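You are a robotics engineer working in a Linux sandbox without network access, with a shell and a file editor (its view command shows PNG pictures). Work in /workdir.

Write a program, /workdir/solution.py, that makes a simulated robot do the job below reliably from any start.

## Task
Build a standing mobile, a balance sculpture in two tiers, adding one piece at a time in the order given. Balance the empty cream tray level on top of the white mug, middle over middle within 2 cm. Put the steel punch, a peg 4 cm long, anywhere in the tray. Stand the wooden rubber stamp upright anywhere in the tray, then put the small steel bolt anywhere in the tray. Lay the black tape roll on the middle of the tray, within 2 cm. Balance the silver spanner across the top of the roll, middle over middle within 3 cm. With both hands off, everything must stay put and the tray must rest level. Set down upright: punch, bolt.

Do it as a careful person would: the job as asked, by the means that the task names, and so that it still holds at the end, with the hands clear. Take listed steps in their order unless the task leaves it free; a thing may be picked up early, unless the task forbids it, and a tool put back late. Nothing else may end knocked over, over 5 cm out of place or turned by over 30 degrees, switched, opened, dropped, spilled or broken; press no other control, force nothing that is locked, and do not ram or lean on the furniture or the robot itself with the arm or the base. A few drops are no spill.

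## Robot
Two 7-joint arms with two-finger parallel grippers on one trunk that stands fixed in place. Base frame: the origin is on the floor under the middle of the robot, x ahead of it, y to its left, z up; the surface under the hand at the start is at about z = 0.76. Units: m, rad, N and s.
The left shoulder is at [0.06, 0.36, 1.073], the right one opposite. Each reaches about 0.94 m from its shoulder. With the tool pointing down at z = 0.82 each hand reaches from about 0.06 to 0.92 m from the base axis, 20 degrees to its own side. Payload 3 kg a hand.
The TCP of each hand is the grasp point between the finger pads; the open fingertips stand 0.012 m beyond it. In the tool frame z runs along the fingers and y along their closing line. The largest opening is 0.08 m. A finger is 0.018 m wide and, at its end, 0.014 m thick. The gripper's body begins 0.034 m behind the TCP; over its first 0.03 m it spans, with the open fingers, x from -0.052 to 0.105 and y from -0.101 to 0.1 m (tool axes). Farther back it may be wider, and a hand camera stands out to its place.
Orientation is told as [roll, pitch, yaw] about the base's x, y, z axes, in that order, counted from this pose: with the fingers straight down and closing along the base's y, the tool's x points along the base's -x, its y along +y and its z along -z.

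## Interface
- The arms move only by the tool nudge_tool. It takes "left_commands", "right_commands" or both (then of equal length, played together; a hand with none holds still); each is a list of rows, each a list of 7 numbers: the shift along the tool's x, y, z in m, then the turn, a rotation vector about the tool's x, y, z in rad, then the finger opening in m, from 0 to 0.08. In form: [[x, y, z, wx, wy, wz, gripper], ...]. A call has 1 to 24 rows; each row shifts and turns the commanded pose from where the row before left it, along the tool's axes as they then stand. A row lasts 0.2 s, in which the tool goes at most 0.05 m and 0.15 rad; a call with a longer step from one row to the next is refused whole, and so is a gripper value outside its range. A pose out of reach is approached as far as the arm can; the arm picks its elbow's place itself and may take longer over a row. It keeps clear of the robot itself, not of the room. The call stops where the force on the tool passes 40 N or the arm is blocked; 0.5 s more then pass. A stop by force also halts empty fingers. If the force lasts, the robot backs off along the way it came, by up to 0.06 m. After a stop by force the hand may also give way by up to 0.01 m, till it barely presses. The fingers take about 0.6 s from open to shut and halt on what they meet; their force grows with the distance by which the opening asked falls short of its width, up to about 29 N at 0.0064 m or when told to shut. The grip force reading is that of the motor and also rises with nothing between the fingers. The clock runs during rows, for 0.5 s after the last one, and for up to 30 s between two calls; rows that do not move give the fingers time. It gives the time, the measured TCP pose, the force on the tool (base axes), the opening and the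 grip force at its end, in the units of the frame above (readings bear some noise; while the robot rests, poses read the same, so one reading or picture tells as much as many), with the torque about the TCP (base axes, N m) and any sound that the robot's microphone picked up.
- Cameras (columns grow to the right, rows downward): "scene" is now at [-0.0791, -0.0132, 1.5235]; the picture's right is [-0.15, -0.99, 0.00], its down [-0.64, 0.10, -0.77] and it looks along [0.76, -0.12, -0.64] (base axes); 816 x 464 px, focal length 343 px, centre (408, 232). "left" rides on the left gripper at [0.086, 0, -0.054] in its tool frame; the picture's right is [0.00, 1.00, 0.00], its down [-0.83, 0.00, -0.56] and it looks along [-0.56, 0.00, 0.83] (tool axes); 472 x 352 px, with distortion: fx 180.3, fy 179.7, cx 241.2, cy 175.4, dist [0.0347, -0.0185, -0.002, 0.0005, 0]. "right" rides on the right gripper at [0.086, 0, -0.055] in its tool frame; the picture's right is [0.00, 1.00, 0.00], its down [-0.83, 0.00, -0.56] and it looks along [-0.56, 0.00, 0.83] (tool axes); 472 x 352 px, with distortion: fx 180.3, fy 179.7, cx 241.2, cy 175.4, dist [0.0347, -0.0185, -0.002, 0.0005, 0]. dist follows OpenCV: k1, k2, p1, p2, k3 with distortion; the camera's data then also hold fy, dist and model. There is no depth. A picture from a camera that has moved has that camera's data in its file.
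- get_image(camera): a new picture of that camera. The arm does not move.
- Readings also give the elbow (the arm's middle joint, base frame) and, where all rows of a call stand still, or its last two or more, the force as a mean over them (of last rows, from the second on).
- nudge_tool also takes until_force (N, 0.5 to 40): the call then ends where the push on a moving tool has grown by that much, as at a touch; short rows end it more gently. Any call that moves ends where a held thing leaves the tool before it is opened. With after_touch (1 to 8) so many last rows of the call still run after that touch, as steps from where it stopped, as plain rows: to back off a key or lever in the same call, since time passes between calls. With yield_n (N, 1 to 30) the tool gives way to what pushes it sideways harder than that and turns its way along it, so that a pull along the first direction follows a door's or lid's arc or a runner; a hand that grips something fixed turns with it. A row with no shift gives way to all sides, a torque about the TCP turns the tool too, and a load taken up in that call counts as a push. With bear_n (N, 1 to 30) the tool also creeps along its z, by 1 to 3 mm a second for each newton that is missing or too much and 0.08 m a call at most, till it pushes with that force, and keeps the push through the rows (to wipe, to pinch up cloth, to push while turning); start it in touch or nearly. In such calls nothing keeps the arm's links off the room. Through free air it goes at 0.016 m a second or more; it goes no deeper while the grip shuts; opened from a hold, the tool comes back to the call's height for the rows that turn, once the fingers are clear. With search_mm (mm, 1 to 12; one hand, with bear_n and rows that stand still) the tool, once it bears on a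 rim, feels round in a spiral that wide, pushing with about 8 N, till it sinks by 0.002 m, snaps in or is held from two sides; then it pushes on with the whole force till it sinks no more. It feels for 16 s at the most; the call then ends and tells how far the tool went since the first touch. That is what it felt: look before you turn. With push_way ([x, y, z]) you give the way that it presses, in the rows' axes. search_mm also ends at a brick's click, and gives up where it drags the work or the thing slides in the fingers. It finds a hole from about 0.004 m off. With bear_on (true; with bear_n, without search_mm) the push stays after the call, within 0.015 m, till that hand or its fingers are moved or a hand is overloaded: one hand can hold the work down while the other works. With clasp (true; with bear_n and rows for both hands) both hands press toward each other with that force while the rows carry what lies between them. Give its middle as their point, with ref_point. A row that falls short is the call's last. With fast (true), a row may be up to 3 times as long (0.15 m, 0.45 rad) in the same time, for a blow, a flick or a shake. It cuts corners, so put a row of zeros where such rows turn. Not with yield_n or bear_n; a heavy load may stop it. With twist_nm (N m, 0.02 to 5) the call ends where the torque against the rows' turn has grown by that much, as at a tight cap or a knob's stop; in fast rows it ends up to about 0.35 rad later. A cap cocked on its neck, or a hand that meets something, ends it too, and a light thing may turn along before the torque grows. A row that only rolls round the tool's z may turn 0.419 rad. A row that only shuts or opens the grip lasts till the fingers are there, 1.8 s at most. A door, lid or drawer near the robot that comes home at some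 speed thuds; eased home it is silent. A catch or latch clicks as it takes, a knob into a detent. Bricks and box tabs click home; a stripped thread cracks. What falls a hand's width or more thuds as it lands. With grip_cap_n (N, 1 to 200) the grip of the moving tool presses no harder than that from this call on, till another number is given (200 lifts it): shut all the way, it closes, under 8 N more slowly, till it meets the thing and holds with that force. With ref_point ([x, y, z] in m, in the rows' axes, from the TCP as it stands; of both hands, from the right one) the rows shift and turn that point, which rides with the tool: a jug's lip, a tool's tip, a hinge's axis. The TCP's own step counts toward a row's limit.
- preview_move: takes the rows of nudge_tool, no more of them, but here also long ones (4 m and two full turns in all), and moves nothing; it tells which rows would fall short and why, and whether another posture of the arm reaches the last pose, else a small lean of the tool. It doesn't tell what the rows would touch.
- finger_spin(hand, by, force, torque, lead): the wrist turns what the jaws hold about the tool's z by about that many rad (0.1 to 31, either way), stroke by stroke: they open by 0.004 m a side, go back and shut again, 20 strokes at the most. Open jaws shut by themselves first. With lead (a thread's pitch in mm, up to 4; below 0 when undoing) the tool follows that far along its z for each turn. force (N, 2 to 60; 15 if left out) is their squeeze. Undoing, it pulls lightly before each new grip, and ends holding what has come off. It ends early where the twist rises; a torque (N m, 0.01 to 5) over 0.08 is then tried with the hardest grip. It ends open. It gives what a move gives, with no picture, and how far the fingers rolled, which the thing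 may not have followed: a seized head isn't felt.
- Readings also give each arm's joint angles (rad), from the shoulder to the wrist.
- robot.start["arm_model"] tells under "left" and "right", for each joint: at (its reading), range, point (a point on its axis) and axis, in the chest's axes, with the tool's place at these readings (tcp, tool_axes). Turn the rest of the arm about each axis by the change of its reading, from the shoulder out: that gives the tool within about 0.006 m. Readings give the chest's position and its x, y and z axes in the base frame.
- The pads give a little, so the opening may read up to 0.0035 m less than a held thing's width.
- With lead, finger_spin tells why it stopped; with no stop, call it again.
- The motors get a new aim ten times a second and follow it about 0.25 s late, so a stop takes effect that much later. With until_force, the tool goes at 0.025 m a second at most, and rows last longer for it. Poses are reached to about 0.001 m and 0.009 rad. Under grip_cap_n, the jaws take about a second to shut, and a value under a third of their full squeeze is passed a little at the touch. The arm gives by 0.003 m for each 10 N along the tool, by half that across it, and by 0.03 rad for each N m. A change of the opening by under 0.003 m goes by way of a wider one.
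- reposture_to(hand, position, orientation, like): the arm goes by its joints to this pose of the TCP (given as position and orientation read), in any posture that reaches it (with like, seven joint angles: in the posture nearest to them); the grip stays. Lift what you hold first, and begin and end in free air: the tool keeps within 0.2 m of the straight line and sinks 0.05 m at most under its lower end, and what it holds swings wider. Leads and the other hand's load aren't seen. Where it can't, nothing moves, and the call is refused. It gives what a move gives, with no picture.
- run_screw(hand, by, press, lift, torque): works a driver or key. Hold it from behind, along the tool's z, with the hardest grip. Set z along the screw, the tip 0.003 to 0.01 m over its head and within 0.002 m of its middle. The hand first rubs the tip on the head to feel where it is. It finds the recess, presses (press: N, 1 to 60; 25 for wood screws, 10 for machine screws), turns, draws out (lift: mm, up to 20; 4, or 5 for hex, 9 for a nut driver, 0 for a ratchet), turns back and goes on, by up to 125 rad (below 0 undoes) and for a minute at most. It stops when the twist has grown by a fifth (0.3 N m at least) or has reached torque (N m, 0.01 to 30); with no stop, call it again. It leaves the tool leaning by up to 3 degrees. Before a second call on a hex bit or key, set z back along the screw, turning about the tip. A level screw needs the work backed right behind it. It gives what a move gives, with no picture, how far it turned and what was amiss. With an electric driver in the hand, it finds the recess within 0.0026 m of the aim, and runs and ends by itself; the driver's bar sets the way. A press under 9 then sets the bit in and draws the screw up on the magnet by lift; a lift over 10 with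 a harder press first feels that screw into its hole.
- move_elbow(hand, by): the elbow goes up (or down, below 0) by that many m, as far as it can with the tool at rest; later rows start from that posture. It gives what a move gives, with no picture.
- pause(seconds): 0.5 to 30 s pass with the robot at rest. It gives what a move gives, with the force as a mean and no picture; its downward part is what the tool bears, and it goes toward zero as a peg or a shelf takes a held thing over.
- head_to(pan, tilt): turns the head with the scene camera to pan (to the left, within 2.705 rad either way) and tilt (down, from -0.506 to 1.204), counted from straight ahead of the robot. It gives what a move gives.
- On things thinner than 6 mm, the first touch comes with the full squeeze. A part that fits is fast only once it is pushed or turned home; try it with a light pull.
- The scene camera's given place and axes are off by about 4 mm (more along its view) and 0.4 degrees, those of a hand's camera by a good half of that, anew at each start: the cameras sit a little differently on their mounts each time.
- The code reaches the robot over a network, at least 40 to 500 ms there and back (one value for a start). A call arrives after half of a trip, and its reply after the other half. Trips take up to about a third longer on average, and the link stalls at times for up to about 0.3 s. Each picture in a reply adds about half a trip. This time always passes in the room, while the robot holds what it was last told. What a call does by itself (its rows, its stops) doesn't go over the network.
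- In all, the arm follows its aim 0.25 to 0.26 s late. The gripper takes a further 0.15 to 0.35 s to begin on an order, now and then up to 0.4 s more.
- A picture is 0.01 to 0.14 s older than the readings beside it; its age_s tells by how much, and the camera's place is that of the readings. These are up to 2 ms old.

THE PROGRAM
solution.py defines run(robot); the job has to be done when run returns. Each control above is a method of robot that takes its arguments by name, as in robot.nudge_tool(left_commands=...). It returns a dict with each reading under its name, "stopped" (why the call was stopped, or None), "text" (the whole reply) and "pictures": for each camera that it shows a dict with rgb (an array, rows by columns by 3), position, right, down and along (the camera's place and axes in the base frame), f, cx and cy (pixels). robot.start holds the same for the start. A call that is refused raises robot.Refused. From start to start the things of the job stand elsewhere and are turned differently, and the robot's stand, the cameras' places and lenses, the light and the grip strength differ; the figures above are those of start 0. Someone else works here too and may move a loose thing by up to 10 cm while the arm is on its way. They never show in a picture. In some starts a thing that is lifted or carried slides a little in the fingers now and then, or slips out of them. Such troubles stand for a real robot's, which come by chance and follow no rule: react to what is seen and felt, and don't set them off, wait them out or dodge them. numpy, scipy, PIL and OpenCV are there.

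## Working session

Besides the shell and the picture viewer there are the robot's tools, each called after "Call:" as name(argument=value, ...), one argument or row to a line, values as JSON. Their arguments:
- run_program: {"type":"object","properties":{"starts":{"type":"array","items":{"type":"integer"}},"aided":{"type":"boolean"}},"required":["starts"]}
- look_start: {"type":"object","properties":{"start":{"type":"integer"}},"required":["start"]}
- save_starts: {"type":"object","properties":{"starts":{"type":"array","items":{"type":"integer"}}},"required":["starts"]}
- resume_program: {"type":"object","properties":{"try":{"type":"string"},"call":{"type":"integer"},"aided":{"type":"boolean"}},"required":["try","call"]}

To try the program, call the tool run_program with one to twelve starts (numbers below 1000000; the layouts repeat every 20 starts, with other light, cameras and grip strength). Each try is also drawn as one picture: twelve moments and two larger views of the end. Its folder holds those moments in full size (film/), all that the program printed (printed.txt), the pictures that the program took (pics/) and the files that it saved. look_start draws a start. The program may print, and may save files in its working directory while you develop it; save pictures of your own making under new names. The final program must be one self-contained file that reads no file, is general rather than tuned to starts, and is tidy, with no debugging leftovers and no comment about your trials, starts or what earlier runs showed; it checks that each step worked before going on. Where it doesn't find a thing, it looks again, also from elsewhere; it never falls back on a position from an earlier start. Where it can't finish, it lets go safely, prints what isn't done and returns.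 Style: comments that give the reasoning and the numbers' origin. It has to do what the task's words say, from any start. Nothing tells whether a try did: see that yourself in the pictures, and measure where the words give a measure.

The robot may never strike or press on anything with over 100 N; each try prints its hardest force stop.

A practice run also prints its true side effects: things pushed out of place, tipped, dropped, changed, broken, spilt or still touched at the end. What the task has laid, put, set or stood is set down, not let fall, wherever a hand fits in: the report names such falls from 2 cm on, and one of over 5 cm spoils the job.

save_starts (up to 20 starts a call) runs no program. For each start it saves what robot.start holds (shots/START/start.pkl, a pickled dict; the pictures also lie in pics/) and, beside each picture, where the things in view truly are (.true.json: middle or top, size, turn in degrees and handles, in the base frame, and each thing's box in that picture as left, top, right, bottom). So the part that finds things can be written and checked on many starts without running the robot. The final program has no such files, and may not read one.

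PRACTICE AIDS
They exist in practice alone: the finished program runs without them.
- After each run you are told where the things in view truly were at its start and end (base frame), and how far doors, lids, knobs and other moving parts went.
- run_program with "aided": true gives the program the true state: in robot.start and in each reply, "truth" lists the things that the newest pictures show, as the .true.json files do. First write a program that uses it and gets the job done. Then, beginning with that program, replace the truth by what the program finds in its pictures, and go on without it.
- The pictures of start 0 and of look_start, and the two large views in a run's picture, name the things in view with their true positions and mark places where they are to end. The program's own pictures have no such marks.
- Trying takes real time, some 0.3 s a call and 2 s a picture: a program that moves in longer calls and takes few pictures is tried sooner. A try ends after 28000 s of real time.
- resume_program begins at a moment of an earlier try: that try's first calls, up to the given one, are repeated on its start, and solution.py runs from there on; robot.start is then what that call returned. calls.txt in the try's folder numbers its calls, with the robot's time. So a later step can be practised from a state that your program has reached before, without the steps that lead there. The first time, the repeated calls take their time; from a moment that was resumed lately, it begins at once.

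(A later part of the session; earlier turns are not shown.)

```bash
cd /workdir; cat src/b_arm.py src/c_plan.py
```

```text
# --------------------------------------------------------------------------------------
# The arms: what they reach, what they would touch, and how they are moved.
# --------------------------------------------------------------------------------------

HANDS = ("left", "right")
SIDE = {"left": 1.0, "right": -1.0}
SHOULDER = {hand: np.array([0.06, 0.36 * SIDE[hand], 1.073]) for hand in HANDS}
# Link lengths from robot.start["arm_model"].
UPPER_ARM, FOREARM, WRIST_OFFSET, WRIST_BACK = 0.3266, 0.3928, 0.088, 0.207
# The last joint's range, counted toward the arm's own side, less 0.3 rad because the arm
# swings its elbow as it likes.
TWIST_RANGE = (-3.35, 1.78)
WIDE_OPEN = 0.08


def arm_posture(hand, tools):
    """Elbow-up posture for each tool pose: (reachable, stretch, twist, wrist, elbow)."""
    z_axis = tools[:, :3, 2]
    top = tools[:, :3, 3] - WRIST_BACK * z_axis
    forearm = radial = unit((top - SHOULDER[hand]) * [1, 1, 0])
    for _ in range(4):
        outward = unit(forearm - z_axis * np.sum(forearm * z_axis, 1, keepdims=True))
        wrist = top - WRIST_OFFSET * outward
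        span = np.linalg.norm(wrist - SHOULDER[hand], axis=1, keepdims=True)
        line = (wrist - SHOULDER[hand]) / span
        above = unit(UP - line * line[:, 2:])
        foot = (UPPER_ARM ** 2 - FOREARM ** 2 + span ** 2) / (2 * span)
        rise = np.sqrt(np.maximum(UPPER_ARM ** 2 - foot ** 2, 0))
        elbow = SHOULDER[hand] + foot * line + rise * above
        # The wrist's offset continues the forearm; where that points along the tool, the
        # arm keeps the offset radial by swinging its elbow.
        forearm = unit(wrist - elbow) + 0.3 * radial
    twist = SIDE[hand] * np.arctan2(-np.sum(outward * tools[:, :3, 1], 1),
                                    -np.sum(outward * tools[:, :3, 0], 1))
    twist = wrap(twist - np.mean(TWIST_RANGE)) + np.mean(TWIST_RANGE)
    span = span[:, 0]
    # From shoulder to wrist the arm spans 0.719 m when straight and about 0.25 m when folded.
    reachable = ((span > 0.27) & (span < 0.705) & (np.sum(outward * radial, 1) > 0.6)
                 & (twist > TWIST_RANGE[0]) & (twist < TWIST_RANGE[1]))
    return reachable, span, twist, wrist, elbow


def hand_boxes(opening):
    """The hand as boxes (lowest corner, highest corner) in the tool frame."""
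    boxes = [((-0.052, -0.101, -0.105), (0.040, 0.101, -0.034)),    # body
             ((0.030, -0.030, -0.105), (0.105, 0.030, -0.034)),     # camera and its bracket
             ((-0.055, -0.055, -0.270), (0.055, 0.055, -0.105))]    # flange and last link
    # A finger: its tip, then two steps for the slope out to its root.
    for half_width, inner, outer, z0, z1 in ((0.009, 0.0, 0.014, -0.004, 0.012),
                                             (0.010, 0.003, 0.020, -0.016, -0.004),
                                             (0.011, 0.008, 0.027, -0.034, -0.016)):
        near, far = opening / 2 + inner, opening / 2 + outer
        boxes += [((-half_width, near, z0), (half_width, far, z1)),
                  ((-half_width, -far, z0), (half_width, -near, z1))]
    return np.array(boxes)


def hand_points(opening):
    return np.vstack([lattice(low, high, 0.025) for low, high in hand_boxes(opening)])


def box_distance(points, boxes):
    """Smallest signed distance from any of the points to any of the boxes."""
    if len(points) == 0:
        return np.inf
    middle, half = boxes.mean(1), (boxes[:, 1] - boxes[:, 0]) / 2
    over = np.abs(points[:, None] - middle) - half
    return (np.linalg.norm(np.maximum(over, 0), axis=2) + np.minimum(over.max(2), 0)).min()


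def hand_clearance(tool, opening, points):
    local = transform(inverse(tool), points)
    return box_distance(local[np.abs(local[:, :2]).max(1) < 0.14], hand_boxes(opening))


def body_height(tool):
    """How far a leaning hand's body and camera are above the bench. Their corners are
    rounded off; these points were measured by touch."""
    return transform(tool, [(-0.052, 0, -0.045), (0.077, 0, -0.034), (0.105, 0, -0.054)])[:, 2].min() - BENCH_Z


def link_clearance(wrist, elbow, points):
    """Distance from the wrist and forearm, taken as 0.12 m thick and 0.22 m wide."""
    points = points[points[:, 2] > wrist[2] - 0.12]
    if len(points) == 0:
        return np.inf
    along = unit(elbow - wrist)
    across = unit(np.cross(UP, along))
    local = (points - wrist) @ np.array([along, across, np.cross(along, across)]).T
    return np.linalg.norm(local - np.clip(local, [0, -0.05, 0], [FOREARM, 0.05, 0]), axis=1).min() - 0.06


class Trouble(Exception):
    """A step didn't work; the job goes on from a new look at the things concerned."""


class Dropped(Trouble):
    """The thing in the hand has left it."""


class Blocked(Trouble):
    """An arm met something or didn't get where it was sent."""


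class Impasse(Trouble):
    """A thing can't be found, or there is no way to move it as things stand."""

    def __init__(self, name, reason):
        super().__init__(f"the {name} {reason}")
        self.name = name


class Arm:
    """One arm. Each move starts from the measured pose, so errors don't add up."""

    def __init__(self, robot, hand):
        self.robot, self.hand = robot, hand
        self.opening = WIDE_OPEN
        self.load = self.held = None    # the thing in the hand, and its pose in the tool frame
        self.read(robot.start)
        self.camera = camera_on_hand(robot.start["pictures"][hand], self)

    def read(self, reply):
        roll, pitch, yaw = reply[self.hand + "_orientation"]
        self.tool = frame(reply[self.hand + "_position"], yaw, pitch, roll) @ FINGERS_DOWN
        self.gap = reply[self.hand + "_finger_gap"]
        self.twist = reply[self.hand + "_joint angles"][6]

    def empty(self):
        """The thinnest thing held, the tray's wall, keeps the fingers 3.7 mm apart."""
        return self.gap < 0.002

    def send(self, motions, **options):
        """Runs rows of motion; gives the reason if they were stopped."""
        rows = [[float(v) for v in motion] + [float(self.opening)] for motion in motions]
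        try:
            reply = self.robot.nudge_tool(**{self.hand + "_commands": rows}, **options)
        except self.robot.Refused as refusal:
            raise Blocked(f"a move of the {self.hand} hand was refused: {refusal}")
        self.read(reply)
        lost = "left the tool" in (reply["stopped"] or "")
        if self.load and (lost or self.empty()):
            raise Dropped(f"the {self.load} slipped out of the hand")
        # A loss at the very end of one call stops the next in its first row.
        return self.send(motions, **options) if lost else reply["stopped"]

    def follow(self, poses, step, **options):
        """Runs through the poses at up to step m and 0.13 rad a row. Speeding up and slowing
        down over three rows halves the error at the end and is gentle on the load."""
        poses = [self.tool, *poses]
        cost = np.cumsum([0] + [max(np.linalg.norm(b[:3, 3] - a[:3, 3]) / step,
                                    np.linalg.norm(turn_between(a, b)) / 0.13, 1e-6)
                                for a, b in zip(poses, poses[1:])])
        calls = int(np.ceil(cost[-1] / 20))
        count = int(np.ceil(cost[-1] / calls)) + 3
        speeds = np.minimum(np.minimum(np.arange(count) + 1, np.arange(count, 0, -1)), 4)
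        for call in range(calls):
            rows, before = [], self.tool
            for mark in (call + np.cumsum(speeds) / speeds.sum()) / calls * cost[-1]:
                k = min(np.searchsorted(cost, mark), len(poses) - 1)
                after = between(poses[k - 1], poses[k], (mark - cost[k - 1]) / (cost[k] - cost[k - 1]))
                rows.append([*transform(inverse(before), after[:3, 3]), *turn_between(before, after)])
                before = after
            stopped = self.send(rows, **options)
            if stopped:
                raise Blocked(f"the {self.hand} hand was {stopped}")
            if (np.linalg.norm(self.tool[:3, 3] - before[:3, 3]) > 0.012
                    or np.linalg.norm(turn_between(self.tool, before)) > 0.08):
                raise Blocked(f"the {self.hand} hand fell short of its aim")

    def go(self, aim, step=0.03, **options):
        self.follow([aim], step, **options)

    def rise_to(self, z, step=0.03):
        if z > self.tool[2, 3] + 0.002:
            self.go(at_height(self.tool, z), step)

    def settle(self, aim, step, **options):
        """Goes to the aim and trims away the millimetre or two by which a move misses."""
        for _ in range(4):
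            if (np.linalg.norm(self.tool[:3, 3] - aim[:3, 3]) < 0.0008
                    and np.linalg.norm(turn_between(self.tool, aim)) < 0.01):
                return
            self.go(aim, step, **options)

    def arc_to(self, aim, bulge=0.0):
        """Poses along a path in polar coordinates about the shoulder: between two reachable
        poses it stays reachable, and the wrist turns the way that avoids its stop."""
        def polar(tool, twist):
            dx, dy = tool[:2, 3] - SHOULDER[self.hand][:2]
            azimuth = np.arctan2(dy, dx)
            guess = SIDE[self.hand] * twist
            turn = guess + wrap(yaw_of(tool) - azimuth - guess)
            return np.array([np.hypot(dx, dy), azimuth, tool[2, 3], turn, pitch_of(tool)])
        stages = np.linspace(polar(self.tool, self.twist), polar(aim, arm_posture(self.hand, aim[None])[2][0]), 61)
        stages[:, 0] += bulge * np.sin(np.linspace(0, np.pi, 61))
        return np.array([tool_frame(SHOULDER[self.hand] * [1, 1, 0] + radius * heading(azimuth) + z * UP,
                                    azimuth + turn, pitch) for radius, azimuth, z, turn, pitch in stages])

    def set_fingers(self, opening):
        self.opening = opening
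        self.send([[0] * 6] * 2)

    def feel_down(self, z, step=0.001, force=0.6):
        """Goes straight down, to the height z at most; tells whether it touched something.
        0.6 N is just over the sensor's noise, and half of what tips the empty tray."""
        depth = self.tool[2, 3] - z
        count = max(int(np.ceil(depth / step)), 1)
        row = [*(self.tool[:3, :3].T @ (-depth / count * UP)), 0, 0, 0]
        return any(self.send([row] * min(24, count - first), until_force=force) for first in range(0, count, 24))


# --------------------------------------------------------------------------------------
# Planning: which hand takes a thing, how, by which route, and where it is set down.
# --------------------------------------------------------------------------------------

# height: of the TCP along the thing's own axis; width: of the part between the pads, as the
# fingers read it; play: by which they are wider on the way in; skews and shifts: of the hand
# against a thing that has fallen over.
Hold = namedtuple("Hold", "height width play skews shifts", defaults=(0.023, (0.0,), (0.0,)))
HOLDS = {
    "tray": Hold(0.019, 0.004),     # the wall, fingertips 3 mm over the floor
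    "punch": Hold(0.028, 0.009),    # the shank, above the foot
    "stamp": Hold(0.055, 0.024),    # the knob's widest part
    "bolt": Hold(0.021, 0.007),     # the shank, above the head
    "roll": Hold(0.034, 0.019),     # the wall: the roll is wider than the hand
    "spanner": Hold(0.0, 0.013),    # the shaft's middle, as low as the fingers go
}
# How high each is carried over the bench: just so that it falls clear of the fingers should it slip out.
LIFT = {"tray": 0.025, "punch": 0.028, "stamp": 0.031, "bolt": 0.022, "roll": 0.030, "spanner": 0.018}
LET_GO = 0.012      # the fingers open by this much to let go: 5 mm of play on each side
SCANT = 0.003       # the clearance that has to do where a thing is hemmed in
ENOUGH = 0.008      # least clearance planned for: sight is good to about 3 mm, the arm to 2
PLENTY = 0.025      # more clearance than this earns nothing
BERTH = 0.018       # kept beside and over things in passing
ALOFT = 0.105       # an empty hand travels this high: over the mug, wherever that may be
# The hand's pitch. Upright fingers first; a leaning hand reaches farther, or past a tall
# neighbour. To stand a fallen thing up, it leans as far as the bench allows, first one way
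# and then the other.
UPRIGHT, LEANING, RIGHTING = (0.0,), (-0.55, -0.3, 0.25, 0.45, 0.65), (-0.55, 0.85)

Goal = namedtuple("Goal", "pose any_yaw cost", defaults=(0.0,))
Move = namedtuple("Move", "score hand hold pick place")


def tip_depth(pitch):
    """How far the fingertips' lowest corner is under the TCP."""
    return 0.012 * np.cos(pitch) + 0.009 * abs(np.sin(pitch))


def makeshift_holds(name, pose):
    """Holds for getting a thing out of a tight spot: with little play, and for one that has
    fallen over also askew (the closing pads turn it straight), by its foot, or end to end."""
    hold = HOLDS[name]
    holds = [hold._replace(play=LET_GO)]
    if fallen(pose) and name != "tray":
        foot, length = np.vstack(SHAPES[name].parts[0]), RIMS[name][:, 2].max()
        across = transform(pose, foot) @ unit(np.cross(UP, pose[:3, 2]))
        holds += [hold._replace(skews=(-0.5, -0.25, 0.25, 0.5)),
                  Hold(foot[:, 2].mean(), np.ptp(across) - 0.001, LET_GO + 0.002, (-0.15, 0.0, 0.15))]
        if name in PEGS:
            holds.append(Hold(length / 2, length, LET_GO + 0.002, (1.42, 1.57, 1.72), (-0.005, 0.0, 0.005)))
    return holds


def grasps(name, pose, hold, pitch):
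    """The tool poses that hold a thing."""
    hub, own = transform(pose, hold.height * UP), yaw_of(pose)
    hub[2] = max(hub[2] * (name != "spanner"), extent(name, pose)[0] + tip_depth(pitch) + 0.001)
    if name == "tray":      # the middle of a long wall, the shortest lever, unless that lies aslant
        half, way = (0.093, own + np.pi / 2) if abs(pose[2, 1]) < 0.2 else (0.108, own)
        spots = [(side * half * heading(way), way + flip) for side in (-1, 1) for flip in (-np.pi / 2, np.pi / 2)]
    elif name == "roll":    # anywhere round the wall, with either finger in the hole
        spots = [(0.0478 * heading(yaw + side), yaw) for yaw in TURNS for side in (-np.pi / 2, np.pi / 2)]
    elif name == "spanner":
        spots = [(0, own), (0, own + np.pi)]
    elif fallen(pose):
        yaws = [np.arctan2(pose[1, 2], pose[0, 2]) + skew + flip for skew in hold.skews for flip in (0, np.pi)]
        spots = [(shift * heading(yaw), yaw) for yaw in yaws for shift in hold.shifts]
    else:                   # shanks and knob are round
        spots = [(0, yaw + own * (name == "stamp")) for yaw in TURNS]
    tools = [tool_frame(hub + offset, yaw, pitch) for offset, yaw in spots]
    # A leaning tray, or the stamp's block on its narrow end, may be in the way of the hand's body.
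    own_points, body = transform(pose, RIMS[name]), hand_boxes(0.0)[:2]
    return [tool for tool in tools if not fallen(pose) or box_distance(transform(inverse(tool), own_points), body) > SCANT]


def set_downs(name, goal, held):
    """The tool poses that bring a thing, held at this pose in the tool frame, to the goal.
    Where the bench keeps the hand from pitching far enough, a peg is set down on its
    foot's edge: it tips over only from 0.45 rad on, so from 0.3 it rights itself."""
    up = held[:3, :3] @ goal.pose[2, :3]
    wanted, level = np.arctan2(up[0], -up[2]), extent(name, goal.pose)[0]
    for pitch in wanted - np.sign(wanted) * np.arange(0, 0.31, 0.03):
        tool = tool_frame((0, 0, 0), 0, pitch)
        thing = tool @ held
        tool = shifted(tool, [-thing[0, 3], -thing[1, 3], level - extent(name, thing)[0]])
        if -0.6 < pitch < 1.3 and body_height(tool) > 0.004:
            turn = goal.pose[:3, :3] @ thing[:3, :3].T
            yaws = TURNS if goal.any_yaw else [np.arctan2(turn[1, 0] - turn[0, 1], turn[0, 0] + turn[1, 1])]
            return [frame(goal.pose[:3, 3] * [1, 1, 0], yaw) @ tool for yaw in yaws]
    return []


class Space:
    """Rates tool poses among some things. mishaps: (hand, tool pose) pairs that went wrong;
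    least: the clearance that a pose must have."""

    def __init__(self, things, bench, mishaps, least):
        self.points, self.bench, self.mishaps, self.least = obstacle_points(things), bench, mishaps, least
        self.clutter, self.known = bench.clutter(), {}
        self.body = hand_points(0.0)

    def rate(self, hand, tools, opening):
        """A score for each pose, about its clearance in m; -inf if it can't be used."""
        keys = [(hand, opening, (np.round(tool[:3], 3) + 0.0).tobytes()) for tool in tools]
        fresh = [k for k, key in enumerate(keys) if key not in self.known]
        if fresh:
            poses = np.array([tools[k] for k in fresh])
            reachable, span, twist, wrist, elbow = arm_posture(hand, poses)
            reachable &= arm_posture(hand, poses + frame(0.1 * UP) - np.eye(4))[0]     # and the way in
            for i, k in enumerate(fresh):
                self.known[keys[k]] = -np.inf
                if not reachable[i]:
                    continue
                room = min(hand_clearance(poses[i], opening, self.points),
                           link_clearance(wrist[i], elbow[i], self.points) - 0.01)
                if room >= self.least:
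                    self.known[keys[k]] = min(room, PLENTY) - self.strain(hand, poses[i], span[i], twist[i])
        return np.array([self.known[key] for key in keys])

    def strain(self, hand, tool, span, twist):
        """What a pose loses for a stretched arm, a wrist near its stop, a leaning hand, a hand
        low over clutter, or a mishap there; scaled to compare with m of clearance. A second
        mishap rules it out."""
        body = transform(tool, self.body)
        body = body[self.bench.at(self.clutter, body)]
        over_clutter = np.clip(BENCH_Z + 0.07 - body[:, 2], 0, 0.03).sum()
        mishaps = sum(other == hand and apart(tool, pose) < 0.04 and np.linalg.norm(turn_between(tool, pose)) < 0.4
                      for other, pose in self.mishaps)
        return (0.15 * max(span - 0.66, 0) + 0.15 * max(0.31 - span, 0) + 0.0005 * abs(twist + 0.4)
                + 0.012 * abs(pitch_of(tool)) + min(0.1 * over_clutter, 0.03) + (0, 0.02, np.inf)[min(mishaps, 2)])


def best_place(name, hand, held, width, goals, space, like=None):
    """The best (score, tool pose) for setting down a thing that is held, or None. like: a
    pose to stay with, unless another is clearly better."""
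    options = [(tool, goal.cost) for goal in goals for tool in set_downs(name, goal, held)]
    if not options:
        return None
    tools, costs = zip(*options)
    scores = space.rate(hand, tools, width + LET_GO) - costs
    if like is not None:
        scores -= [0.03 * min(abs(wrap(yaw_of(tool) - yaw_of(like))) + 10 * apart(tool, like), 0.3) for tool in tools]
    k = int(np.argmax(scores))
    return (scores[k], tools[k]) if np.isfinite(scores[k]) else None


def picks(name, pose, space, pitches, holds=None):
    """The usable grasps as (score, hand, hold, tool pose), best first."""
    found = []
    for hold in holds or [HOLDS[name]]:
        tools = [tool for pitch in pitches for tool in grasps(name, pose, hold, pitch)]
        found += [(score, hand, hold, tool) for hand in HANDS
                  for score, tool in zip(space.rate(hand, tools, hold.width + hold.play), tools) if np.isfinite(score)]
    return sorted(found, key=lambda pick: -pick[0])


def best_move(name, pose, options, goals, space):
    """The best way to take a thing by one of these picks to one of the goals, or None."""
    best = None
    for score, hand, hold, tool in options:
        if best and score * 1.2 + 0.2 * PLENTY <= best.score:
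            break
        place = best_place(name, hand, inverse(tool) @ pose, hold.width, goals, space)
        if place:
            # The tighter end counts most; a shorter turn of the wrist breaks ties.
            total = min(score, place[0]) + 0.2 * (score + place[0]) - 0.0003 * abs(wrap(yaw_of(place[1]) - yaw_of(tool)))
            if not best or total > best.score:
                best = Move(total, hand, hold, tool, place[1])
    return best


def direct_move(name, pose, goals, space, pitches):
    return best_move(name, pose, picks(name, pose, space, pitches), goals, space)


def goals_on_tray(name, things):
    """Where a piece may go, given what stands on the mug so far.

    The tray (120 g) tips when the common weight leaves the mug's rim, 39 mm from the
    middle. The roll needs the inner 57.5 mm, so the punch (45 g) stands just outside that,
    at one end, and draws the weight 22 mm off; the stamp (30 g) at the other end draws
    it back. The bolt (10 g) goes beside the punch, where the tall stamp is out of the
    hand's way. The spanner lies across the tray, so that it points at neither."""
    tray = things["tray"]
    floor = frame(tray[:3, 3] + TRAY_FLOOR * UP, yaw_of(tray))
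    if name == "punch":
        return [Goal(floor @ frame((end * 0.080, 0, 0)), True) for end in (-1, 1)]
    end = np.sign(transform(inverse(floor), things["punch"][:3, 3])[0])
    if name == "stamp":     # midway between the roll's place and the wall
        return [Goal(floor @ frame((-end * 0.082, 0, 0), yaw), False) for yaw in (-np.pi / 2, np.pi / 2)]
    if name == "bolt":
        return [Goal(floor @ frame((end * 0.060, side * 0.056, 0)), True) for side in (-1, 1)]
    if name == "roll":
        return [Goal(floor, True)]
    top = things["roll"][:3, 3] + (ROLL_TOP - SHAFT_UNDER) * UP
    face = RESTS[name][int(things[name][2, 2] < 0)]
    return [Goal(frame(top, yaw_of(tray) + side * np.pi / 2 + skew) @ face, False, 0.005 * abs(skew))
            for side in (-1, 1) for skew in (0, -0.4, 0.4)]


def goals_of(name, things):
    """Where a thing may go in the sculpture. The tray is best with both its ends equally
    far from the nearer shoulder."""
    if name != "tray":
        return goals_on_tray(name, things)
    mug = things["mug"]
    dx, dy = min((mug[:2, 3] - SHOULDER[hand][:2] for hand in HANDS), key=np.linalg.norm)
    return [Goal(frame(mug[:3, 3] + MUG_TOP * UP, np.arctan2(dy, dx) + yaw), False, 0.004 * abs(np.cos(yaw)))
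            for yaw in TURNS]


def free_spots(name, rest, near, hands, obstacles, bench):
    """Goals on the bare bench for a thing in this posture, near a place and with room for
    a hand round them, best first. hands: groups of hands; one of each must reach there.
    obstacles: sets of things to keep away from."""
    from_things = np.min([bench.room(bench.covered_by(things)) for things in obstacles], 0)
    from_rest = np.minimum(bench.room(bench.clutter()), bench.room(~bench.top) - 0.03)
    spots = Bench.GRID[::6, ::6].reshape(-1, 3)
    for group in hands:
        radii = [np.linalg.norm((spots - SHOULDER[hand])[:, :2], axis=1) for hand in group]
        spots = spots[np.any([(radius > 0.37) & (radius < 0.78) for radius in radii], 0)] if group else spots[:0]
    # A long or fallen thing has to point a way that suits the hand; the others may point anywhere.
    pointed = name in ("tray", "spanner") or fallen(rest)
    corners = transform(rest, RIMS[name])
    footprint = lattice(corners.min(0) * [1, 1, 0], corners.max(0) * [1, 1, 0], 0.02)
    goals = []
    for yaw in TURNS[::3] if pointed else [0]:
        points = spots[:, None] + transform(frame(yaw=yaw), footprint)
        room, margin = bench.at(from_things, points).min(1), bench.at(from_rest, points).min(1)
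        costs = (np.linalg.norm((spots - near)[:, :2], axis=1) + 4 * np.maximum(0.11 - room, 0)
                 + 2 * np.maximum(0.06 - margin, 0))
        goals += [Goal(frame(spots[k], yaw) @ rest, not pointed, 0.02 * costs[k])
                  for k in np.flatnonzero((room > 0.025) & (margin > 0.015))]
    return sorted(goals, key=lambda goal: goal.cost)


def route(arm, aim, things, bench):
    """Tool poses from above where the hand is to above the aim, over everything on the way.
    A load is kept low and over the bench, and round things rather than over them where a
    wider or tighter arc does that: a slip is then a short fall on bare bench."""
    relief, from_edge = bench.relief(things, BERTH), bench.room(~bench.top)
    body = hand_points(arm.opening)
    if arm.load:
        body = np.vstack([body, transform(arm.held, RIMS[arm.load][::3])])
    lift = LIFT.get(arm.load, ALOFT)
    berth = BERTH * (2 if arm.load == "tray" else 1)    # the hand's camera can't see the tray sag
    under_link = np.array([0.06 * (heading(angle) - UP) for angle in TURNS[::4]])
    best = None
    for bulge in (0, -0.06, 0.06, -0.13, 0.13) if arm.load else (0,):
        tools = arm.arc_to(aim, bulge)
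        reachable, _, _, wrist, elbow = arm_posture(arm.hand, tools)
        if bulge and not reachable.all():
            continue
        points = body @ tools[:, :3, :3].transpose(0, 2, 1) + tools[:, None, :3, 3]
        swept = np.cumsum(np.r_[0, np.linalg.norm(np.diff(points[..., :2], axis=0), axis=2).mean(1)])
        points = np.hstack([points] + [(wrist + share * (elbow - wrist))[:, None] + under_link for share in (0, 0.3)])
        floor = bench.at(relief, points)
        lacking = np.maximum(floor + berth * (floor > 0), lift) + BENCH_Z - points[..., 2]
        needs = tools[:, 2, 3] + lacking.max(1)
        heights = np.max(needs - 2.5 * np.abs(swept - swept[:, None]), axis=1)      # climbs of 68 degrees
        tools[:, 2, 3] = heights if arm.load else np.maximum(heights, tools[:, 2, 3])
        centres = (tools @ arm.held if arm.load else tools)[:, :3, 3]
        risk = 0.03 + centres[:, 2] - BENCH_Z + 6 * np.maximum(0.06 - bench.at(from_edge, centres), 0)
        cost = np.sum(risk[1:] * np.linalg.norm(np.diff(centres, axis=0), axis=1))
        if not best or cost < best[0]:
            best = cost, tools
    return best[1]


def hover_height(name, pose):
    """The TCP's height for a good look at the whole of a thing."""
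    low, high = extent(name, pose)
    return max(high + 0.085, low + (0.17 if name == "tray" else ALOFT + 0.016))


def vantages(name, things, z, space, arms):
    """Places at the height z for a close look at a thing, as (hand, tool pose, camera's
    place), best first: little of it hidden, room round the hand, and a short way there."""
    pose, found = things[name], []
    base, outline = middle(name, pose), transform(pose, RIMS[name][::4])
    for arm in arms.values():
        tools = [tool_frame(base + (z + extra - base[2]) * (np.tan(pitch) * heading(yaw) + UP), yaw, pitch)
                 for yaw in TURNS[::2] for pitch in (0, -0.35, 0.35) for extra in (0, 0.06)]
        for tool, score in zip(tools, space.rate(arm.hand, tools, WIDE_OPEN)):
            if np.isfinite(score):
                eye = (tool @ arm.camera)[:3, 3]
                hidden = screen(eye, name, pose, things)(outline).mean()
                way = apart(tool, arm.tool) + 0.1 * abs(wrap(yaw_of(tool) - yaw_of(arm.tool)))
                found.append((score - 0.05 * hidden - 0.01 * way - 0.1 * (tool[2, 3] - z), arm.hand, tool, eye))
    return [entry[1:] for entry in sorted(found, key=lambda entry: -entry[0])]
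```

```bash
cd /workdir; sed -n 1,300p src/e_job.py
```

```text
# --------------------------------------------------------------------------------------
# The job: looking, handling, and deciding what comes next.
# --------------------------------------------------------------------------------------

# Wide views of the bench for a hand's camera, 0.36 m over it: (hand, distance from the
# shoulder, direction, pitch). The first four cover the space in front of the robot.
WIDE_VIEWS = [(hand, radius, SIDE[hand] * azimuth, pitch)
              for radius, pitch, azimuths in ((0.56, 0.3, (0.2, -0.5)), (0.66, 0.1, (0.5, -0.1, -0.7)), (0.42, 0.3, (0.6, -0.2, -0.9)))
              for hand in HANDS for azimuth in azimuths]


class Workplace:
    """What the robot knows of the things, and how it finds out."""

    def __init__(self, robot):
        self.robot = robot
        self.arms = {hand: Arm(robot, hand) for hand in HANDS}
        self.bench = Bench()
        self.things = {}                # name: pose
        self.unsure = set()             # things to be looked for before the job goes on
        self.missed = set()             # things that were once missed in passing
        self.doubted = {}               # name: where it seemed to be gone from
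        self.aim, self.mishaps = None, []       # as (hand, tool pose)
        self.head_error = np.zeros(3)
        self.begun = False

    def space(self, things, *leaving_out, least=ENOUGH):
        return Space(without(things, *leaving_out), self.bench, self.mishaps, least)

    def look(self, camera):
        picture, arm = self.robot.get_image(camera=camera)["pictures"][camera], self.arms.get(camera)
        view = View(picture, arm.tool @ arm.camera if arm else shifted(camera_pose(picture), self.head_error), arm)
        self.bench.add(view)
        return view

    def travel(self, hand, aim):
        """Brings an empty hand to a pose, wide open, with the other arm out of its way."""
        self.park(HANDS[hand == "left"])
        self.aim = hand, aim
        self.fly(self.arms[hand], aim)
        return self.arms[hand]

    def park(self, hand):
        """Beside the bench's middle and at shoulder height, an arm hides nothing from the head."""
        aim = tool_frame(SHOULDER[hand] + 0.45 * heading(SIDE[hand]), SIDE[hand])
        if apart(self.arms[hand].tool, aim) > 0.03:
            self.fly(self.arms[hand], aim)

    def fly(self, arm, aim):
        tools = route(arm, aim, self.things, self.bench)
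        arm.rise_to(tools[0, 2, 3], 0.02)
        arm.opening = WIDE_OPEN
        arm.follow(tools, 0.045)
        if arm.tool[2, 3] > aim[2, 3] + 0.004:
            arm.go(aim)

    def wide_view(self, hand, radius, azimuth, pitch):
        self.travel(hand, tool_frame(SHOULDER[hand] + radius * heading(azimuth) - 0.03 * UP, azimuth, pitch))
        return self.look(hand)

    def head_view(self):
        for hand in HANDS:
            self.park(hand)
        return self.look("scene")

    def looks_around(self, near):
        """Ever new views of the bench, beginning with those nearest to a pose."""
        def distance(wide):
            return np.linalg.norm(SHOULDER[wide[0]] + wide[1] * heading(wide[2]) - near[:3, 3])
        for k, wide in enumerate(WIDE_VIEWS if near is None else sorted(WIDE_VIEWS, key=distance)):
            if k == 2:
                yield self.head_view()
            yield self.wide_view(*wide)

    def identify(self, view, name, lead, rests):
        """Whether a close view shows the thing where it was expected; its pose is then kept."""
        if name == "tray" and fallen(lead):
            fit = fit_leaning(view, lead)
        else:
            fit = fit_at(view, name, middle(name, lead), self.things, 0.03 if name in ("tray", "roll") else 0.016, rests)
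        if not plausible(view, name, fit, self.things):
            return False
        self.things[name] = fit.pose
        return True

    def inspect(self, name, z, rests, avoid=()):
        """Looks at a thing from the height z, away from the given camera places. Gives the
        view and whether it shows the thing, or None where there is no such place."""
        for hand, tool, eye in vantages(name, self.things, z, self.space(self.things), self.arms):
            if all(np.linalg.norm(other - eye) > 0.09 for other in avoid):
                view = self.look(self.travel(hand, tool).hand)
                return view, self.identify(view, name, self.things[name], rests)
        return None, False

    def region(self, name):
        """Where to look for a thing: on the bench and in reach. The corners of other steel
        things look much like a peg, so that is not sought where the bench is crowded."""
        reach = np.min([np.linalg.norm((Bench.GRID - SHOULDER[hand])[..., :2], axis=2) for hand in HANDS], 0)
        crowding = ndimage.uniform_filter((self.bench.clutter() & ~self.bench.covered_by(self.things)).astype(float), 15)
        return self.bench.top & (reach < 0.92) & ((crowding < 0.2) | (name not in PEGS))

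    def find(self, name, views=(), rests=None):
        """Follows up leads, the last known place first, until a close look shows the thing.
        A lead is tried from three sides at most; without leads, the bench is viewed anew."""
        rests, last = rests or RESTS[name], self.things.get(name)
        leads, tried = [] if last is None else [(9.0, last), (0.5, last), (0.0, last)], []
        wider, others = self.looks_around(last), without(self.things, name)
        while len(tried) < 16:
            fits = [fit for view in views for fit in search(view, name, others, self.region(name), rests)]
            # Views that agree on a place add their weight to it.
            leads += [(0.5 + sum(merit(other) for other in fits if apart(other.pose, fit.pose) < 0.025) + merit(fit), fit.pose)
                      for fit in fits]
            if not leads:
                views = list(itertools.islice(wider, 1))
                if not views:
                    break
                continue
            leads.sort(key=lambda lead: lead[0])
            lead, views = leads.pop()[1], []
            eyes = [eye for pose, eye in tried if apart(pose, lead) < 0.02]
            if len(eyes) < 3:
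                self.unsure.add(name)
                self.things[name] = lead
                view, shown = self.inspect(name, hover_height(name, lead), rests, eyes)
                if shown:
                    if name in PEGS and len(rests) > 1:     # how a peg lies shows only from very near
                        self.inspect(name, extent(name, self.things[name])[0] + 0.06, rests)
                    self.unsure.discard(name)
                    return
                if view:
                    views, tried = [view], tried + [(lead, view.eye)]
                self.things = others | ({} if last is None else {name: last})
        raise Impasse(name, "can't be found")

    def survey(self):
        """Finds what has no known place. The large things come first: their outlines then
        can't be taken for small ones. Before the robot has touched any, they all stand upright."""
        views = [self.wide_view(*wide) for wide in WIDE_VIEWS[:4]] + [self.head_view()]
        for name in LOOKS:
            if name not in self.things:
                self.find(name, views, RESTS[name] if self.begun else RESTS[name][:1])

    def review(self, view, *leaving_out):
        """Updates the things that a hand's view shows from close by, and gives their names.
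        Those that should be plain to see and aren't become unsure, though only once each,
        as it may be the light."""
        seen = set()
        for name, pose in without(self.things, *leaving_out).items():
            if np.linalg.norm(pose[:3, 3] - view.eye) < 0.3:
                fit = fit_thing(view, name, pose, self.things, 0.008)
                if plausible(view, name, fit, self.things):
                    self.things[name] = fit.pose
                    seen.add(name)
                elif fit.seen > 0.6 and fit.score < 0.65 * LOOKS[name].least and name not in self.missed:
                    self.missed.add(name)
                    self.unsure.add(name)
        return seen

    def align_head(self):
        """Turns the head to the mug and measures its camera's error there, up to 17 mm,
        against what the hands' cameras have found."""
        mug = self.things["mug"]
        self.robot.head_to(pan=float(np.arctan2(mug[1, 3], mug[0, 3])), tilt=0.85)
        self.head_error = np.zeros(3)
        view = self.head_view()
        fit = fit_thing(view, "mug", mug, self.things, 0.02)
        if plausible(view, "mug", fit, self.things):
            self.head_error = (mug - fit.pose)[:3, 3]


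class Handler(Workplace):
    """Takes things, carries them and sets them down."""

    def sight(self, arm, name, tolerance, light=0.85):
        """Makes sure that a thing under the hand, and its neighbours, are where they were.
        light: the share of the usual score that is asked for in the hand's shade. A thing that
        seemed gone, and that a search then found just there, is only hard to see."""
        view, pose = self.look(arm.hand), self.things[name]
        fit = fit_thing(view, name, pose, self.things, 0.008)
        clear = fit.score > light * LOOKS[name].least
        faint = name in self.doubted and np.linalg.norm(self.doubted[name] - middle(name, pose)) < 0.008
        if not faint and not (clear and apart(fit.pose, pose) < tolerance):
            self.doubted[name] = middle(name, pose)
            self.unsure.add(name)
            raise Trouble(f"the {name} isn't where it was")
        self.review(view, name)
        if self.unsure:
            raise Trouble(f"something near the {name} isn't where it was")
        return fit.pose if clear else pose

    def take(self, name, move):
        """Closes in on a thing in three stages, with a look at each: someone may move it."""
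        hold, pick, self.begun = move.hold, move.pick, True
        arm = self.travel(move.hand, at_height(pick, hover_height(name, self.things[name])))
        for last_stage in (False, True):
            self.things[name] = self.sight(arm, name, 0.004 if last_stage else 0.008)
            pick = min(grasps(name, self.things[name], hold, pitch_of(pick)), default=pick,
                       key=lambda tool: np.abs(tool - pick)[:3].sum() + 10 * apart(tool, pick))
            arm.opening = hold.width + hold.play
            if hand_clearance(pick, arm.opening, obstacle_points(without(self.things, name))) < SCANT / 2:
                raise Trouble(f"there is less room round the {name} than it seemed")
            if last_stage:
                arm.settle(pick, 0.01, until_force=1.0 if raised(name, self.things[name]) else 5.0)
            else:
                arm.settle(at_height(pick, extent(name, self.things[name])[1] + 0.027), 0.025)
        self.sight(arm, name, 0.007, light=0.65)
        arm.set_fingers(0.0)
        if arm.empty() or abs(arm.gap - hold.width) > 0.004:
            arm.set_fingers(hold.width + hold.play)
            raise Blocked(f"the fingers didn't close on the {name} as they should")
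        self.doubted.pop(name, None)
        arm.load, arm.held = name, inverse(arm.tool) @ self.things[name]
        arm.rise_to(arm.tool[2, 3] + LIFT[name], 0.01)
        return arm

    def check_hold(self, arm, regrip):
        """Looks how the load hangs. With regrip, a hold that has lost much is given up. Of
        the tray the camera sees only the wall in the fingers, which tells nothing."""
        name, view = arm.load, self.look(arm.hand)
        expected = arm.tool @ arm.held
        pose = self.things[name] = expected if name == "tray" else fit_held(view, name, expected, arm.tool)
        arm.held = inverse(arm.tool) @ pose
        if regrip and (expected[2, 3] - pose[2, 3] > 0.006 or pose[:3, 2] @ expected[:3, 2] < np.cos(0.12)):
            raise Trouble(f"the {name} has slid in the fingers")
        return view

    def check_mug(self):
        """The held tray hides the mug from the hand, but the head still sees its foot."""
        fit = fit_thing(self.look("scene"), "mug", self.things["mug"], self.things, 0.006)
        if fit.seen > 0.08 and fit.score < 0.4 and "mug" not in self.missed:
            self.missed.add("mug")
            self.unsure.add("mug")

    def carry(self, arm, goals, like=None, regrip=False):
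        """Brings the load over the best of goals() and gives the tool pose that sets it down."""
        name = arm.load
        self.check_hold(arm, regrip)
        for _ in range(4):
            best = best_place(name, arm.hand, arm.held, arm.gap, goals(), self.space(self.things, name), like)
            if not best:
                raise Trouble(f"there is no room for the {name} as it is held")
            place = like = best[1]
            self.aim = arm.hand, place
            if apart(place, arm.tool) < 0.008 and np.linalg.norm(turn_between(place, arm.tool)) < 0.12:
                return place
            tools = route(arm, place, without(self.things, name), self.bench)
            arm.rise_to(tools[0, 2, 3], 0.02)
            upward = raised(name, place @ arm.held)
            top = int(np.argmax(tools[:, 2, 3] > tools[-1, 2, 3] - 0.002))
            if upward and name != "tray" and top < 50:      # a last look before it passes over the sculpture
                arm.follow(tools[:top + 1], 0.025)
                self.check_hold(arm, regrip)
                tools = tools[top:]
            arm.follow(tools, 0.025)
            self.review(self.check_hold(arm, False), name, *(without(self.things, *STEPS) if upward else self.things))
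            if upward and name == "tray":
                self.check_mug()
            if upward and self.unsure:
                raise Trouble(f"what should carry the {name} isn't as it was")
        raise Trouble(f"the {name} doesn't come to rest over its place")

    def set_down(self, arm, place):
        """Lowers the load till it is felt to touch, lets go, and looks at the result. Gives
        the names of the things that this look confirms."""
        name, z = arm.load, place[2, 3]
        slack = 0.02 if name == "tray" else 0.008       # by which a slide may have gone unseen
        arm.settle(shifted(place, (slack + 0.004) * UP), 0.012)
        # A first touch that comes too early may be noise; a real one comes again at once.
        touched = arm.feel_down(z - 0.01) and (arm.tool[2, 3] < z + 0.004 or arm.feel_down(z - 0.01))
        if not touched or (raised(name, place @ arm.held) and arm.tool[2, 3] > z + slack):
            arm.rise_to(z + 0.025, 0.01)
            raise Blocked(f"the {name} didn't touch down where it should")
        self.let_go(arm)
        view = self.look(arm.hand)
        if not self.identify(view, name, self.things[name], RESTS[name]):
            self.unsure.add(name)
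        return self.review(view, name) | {name}

    def come_down(self, arm):
        """Notes that the load now rests on what is under it."""
        name, pose = arm.load, arm.tool @ arm.held
        place, rest = middle(name, pose), rest_of(name, pose)
        turn = pose @ inverse(rest)
        arm.load = None
        self.things[name] = frame([*place[:2], level_under(name, place, without(self.things, name))], yaw_of(turn)) @ rest

    def let_go(self, arm):
        name = arm.load
        self.come_down(arm)
        arm.set_fingers(arm.gap + LET_GO)
        arm.rise_to(extent(name, self.things[name])[1] + 0.03, 0.01)
        arm.opening = WIDE_OPEN
        arm.rise_to(hover_height(name, self.things[name]))

    def transfer(self, name, move, goals):
        arm = self.take(name, move)
        return self.set_down(arm, self.carry(arm, goals, move.place, regrip=True))

    def put_down(self, arm):
        """Frees a hand: its load goes on the nearest free part of the bench, upright if it can."""
```

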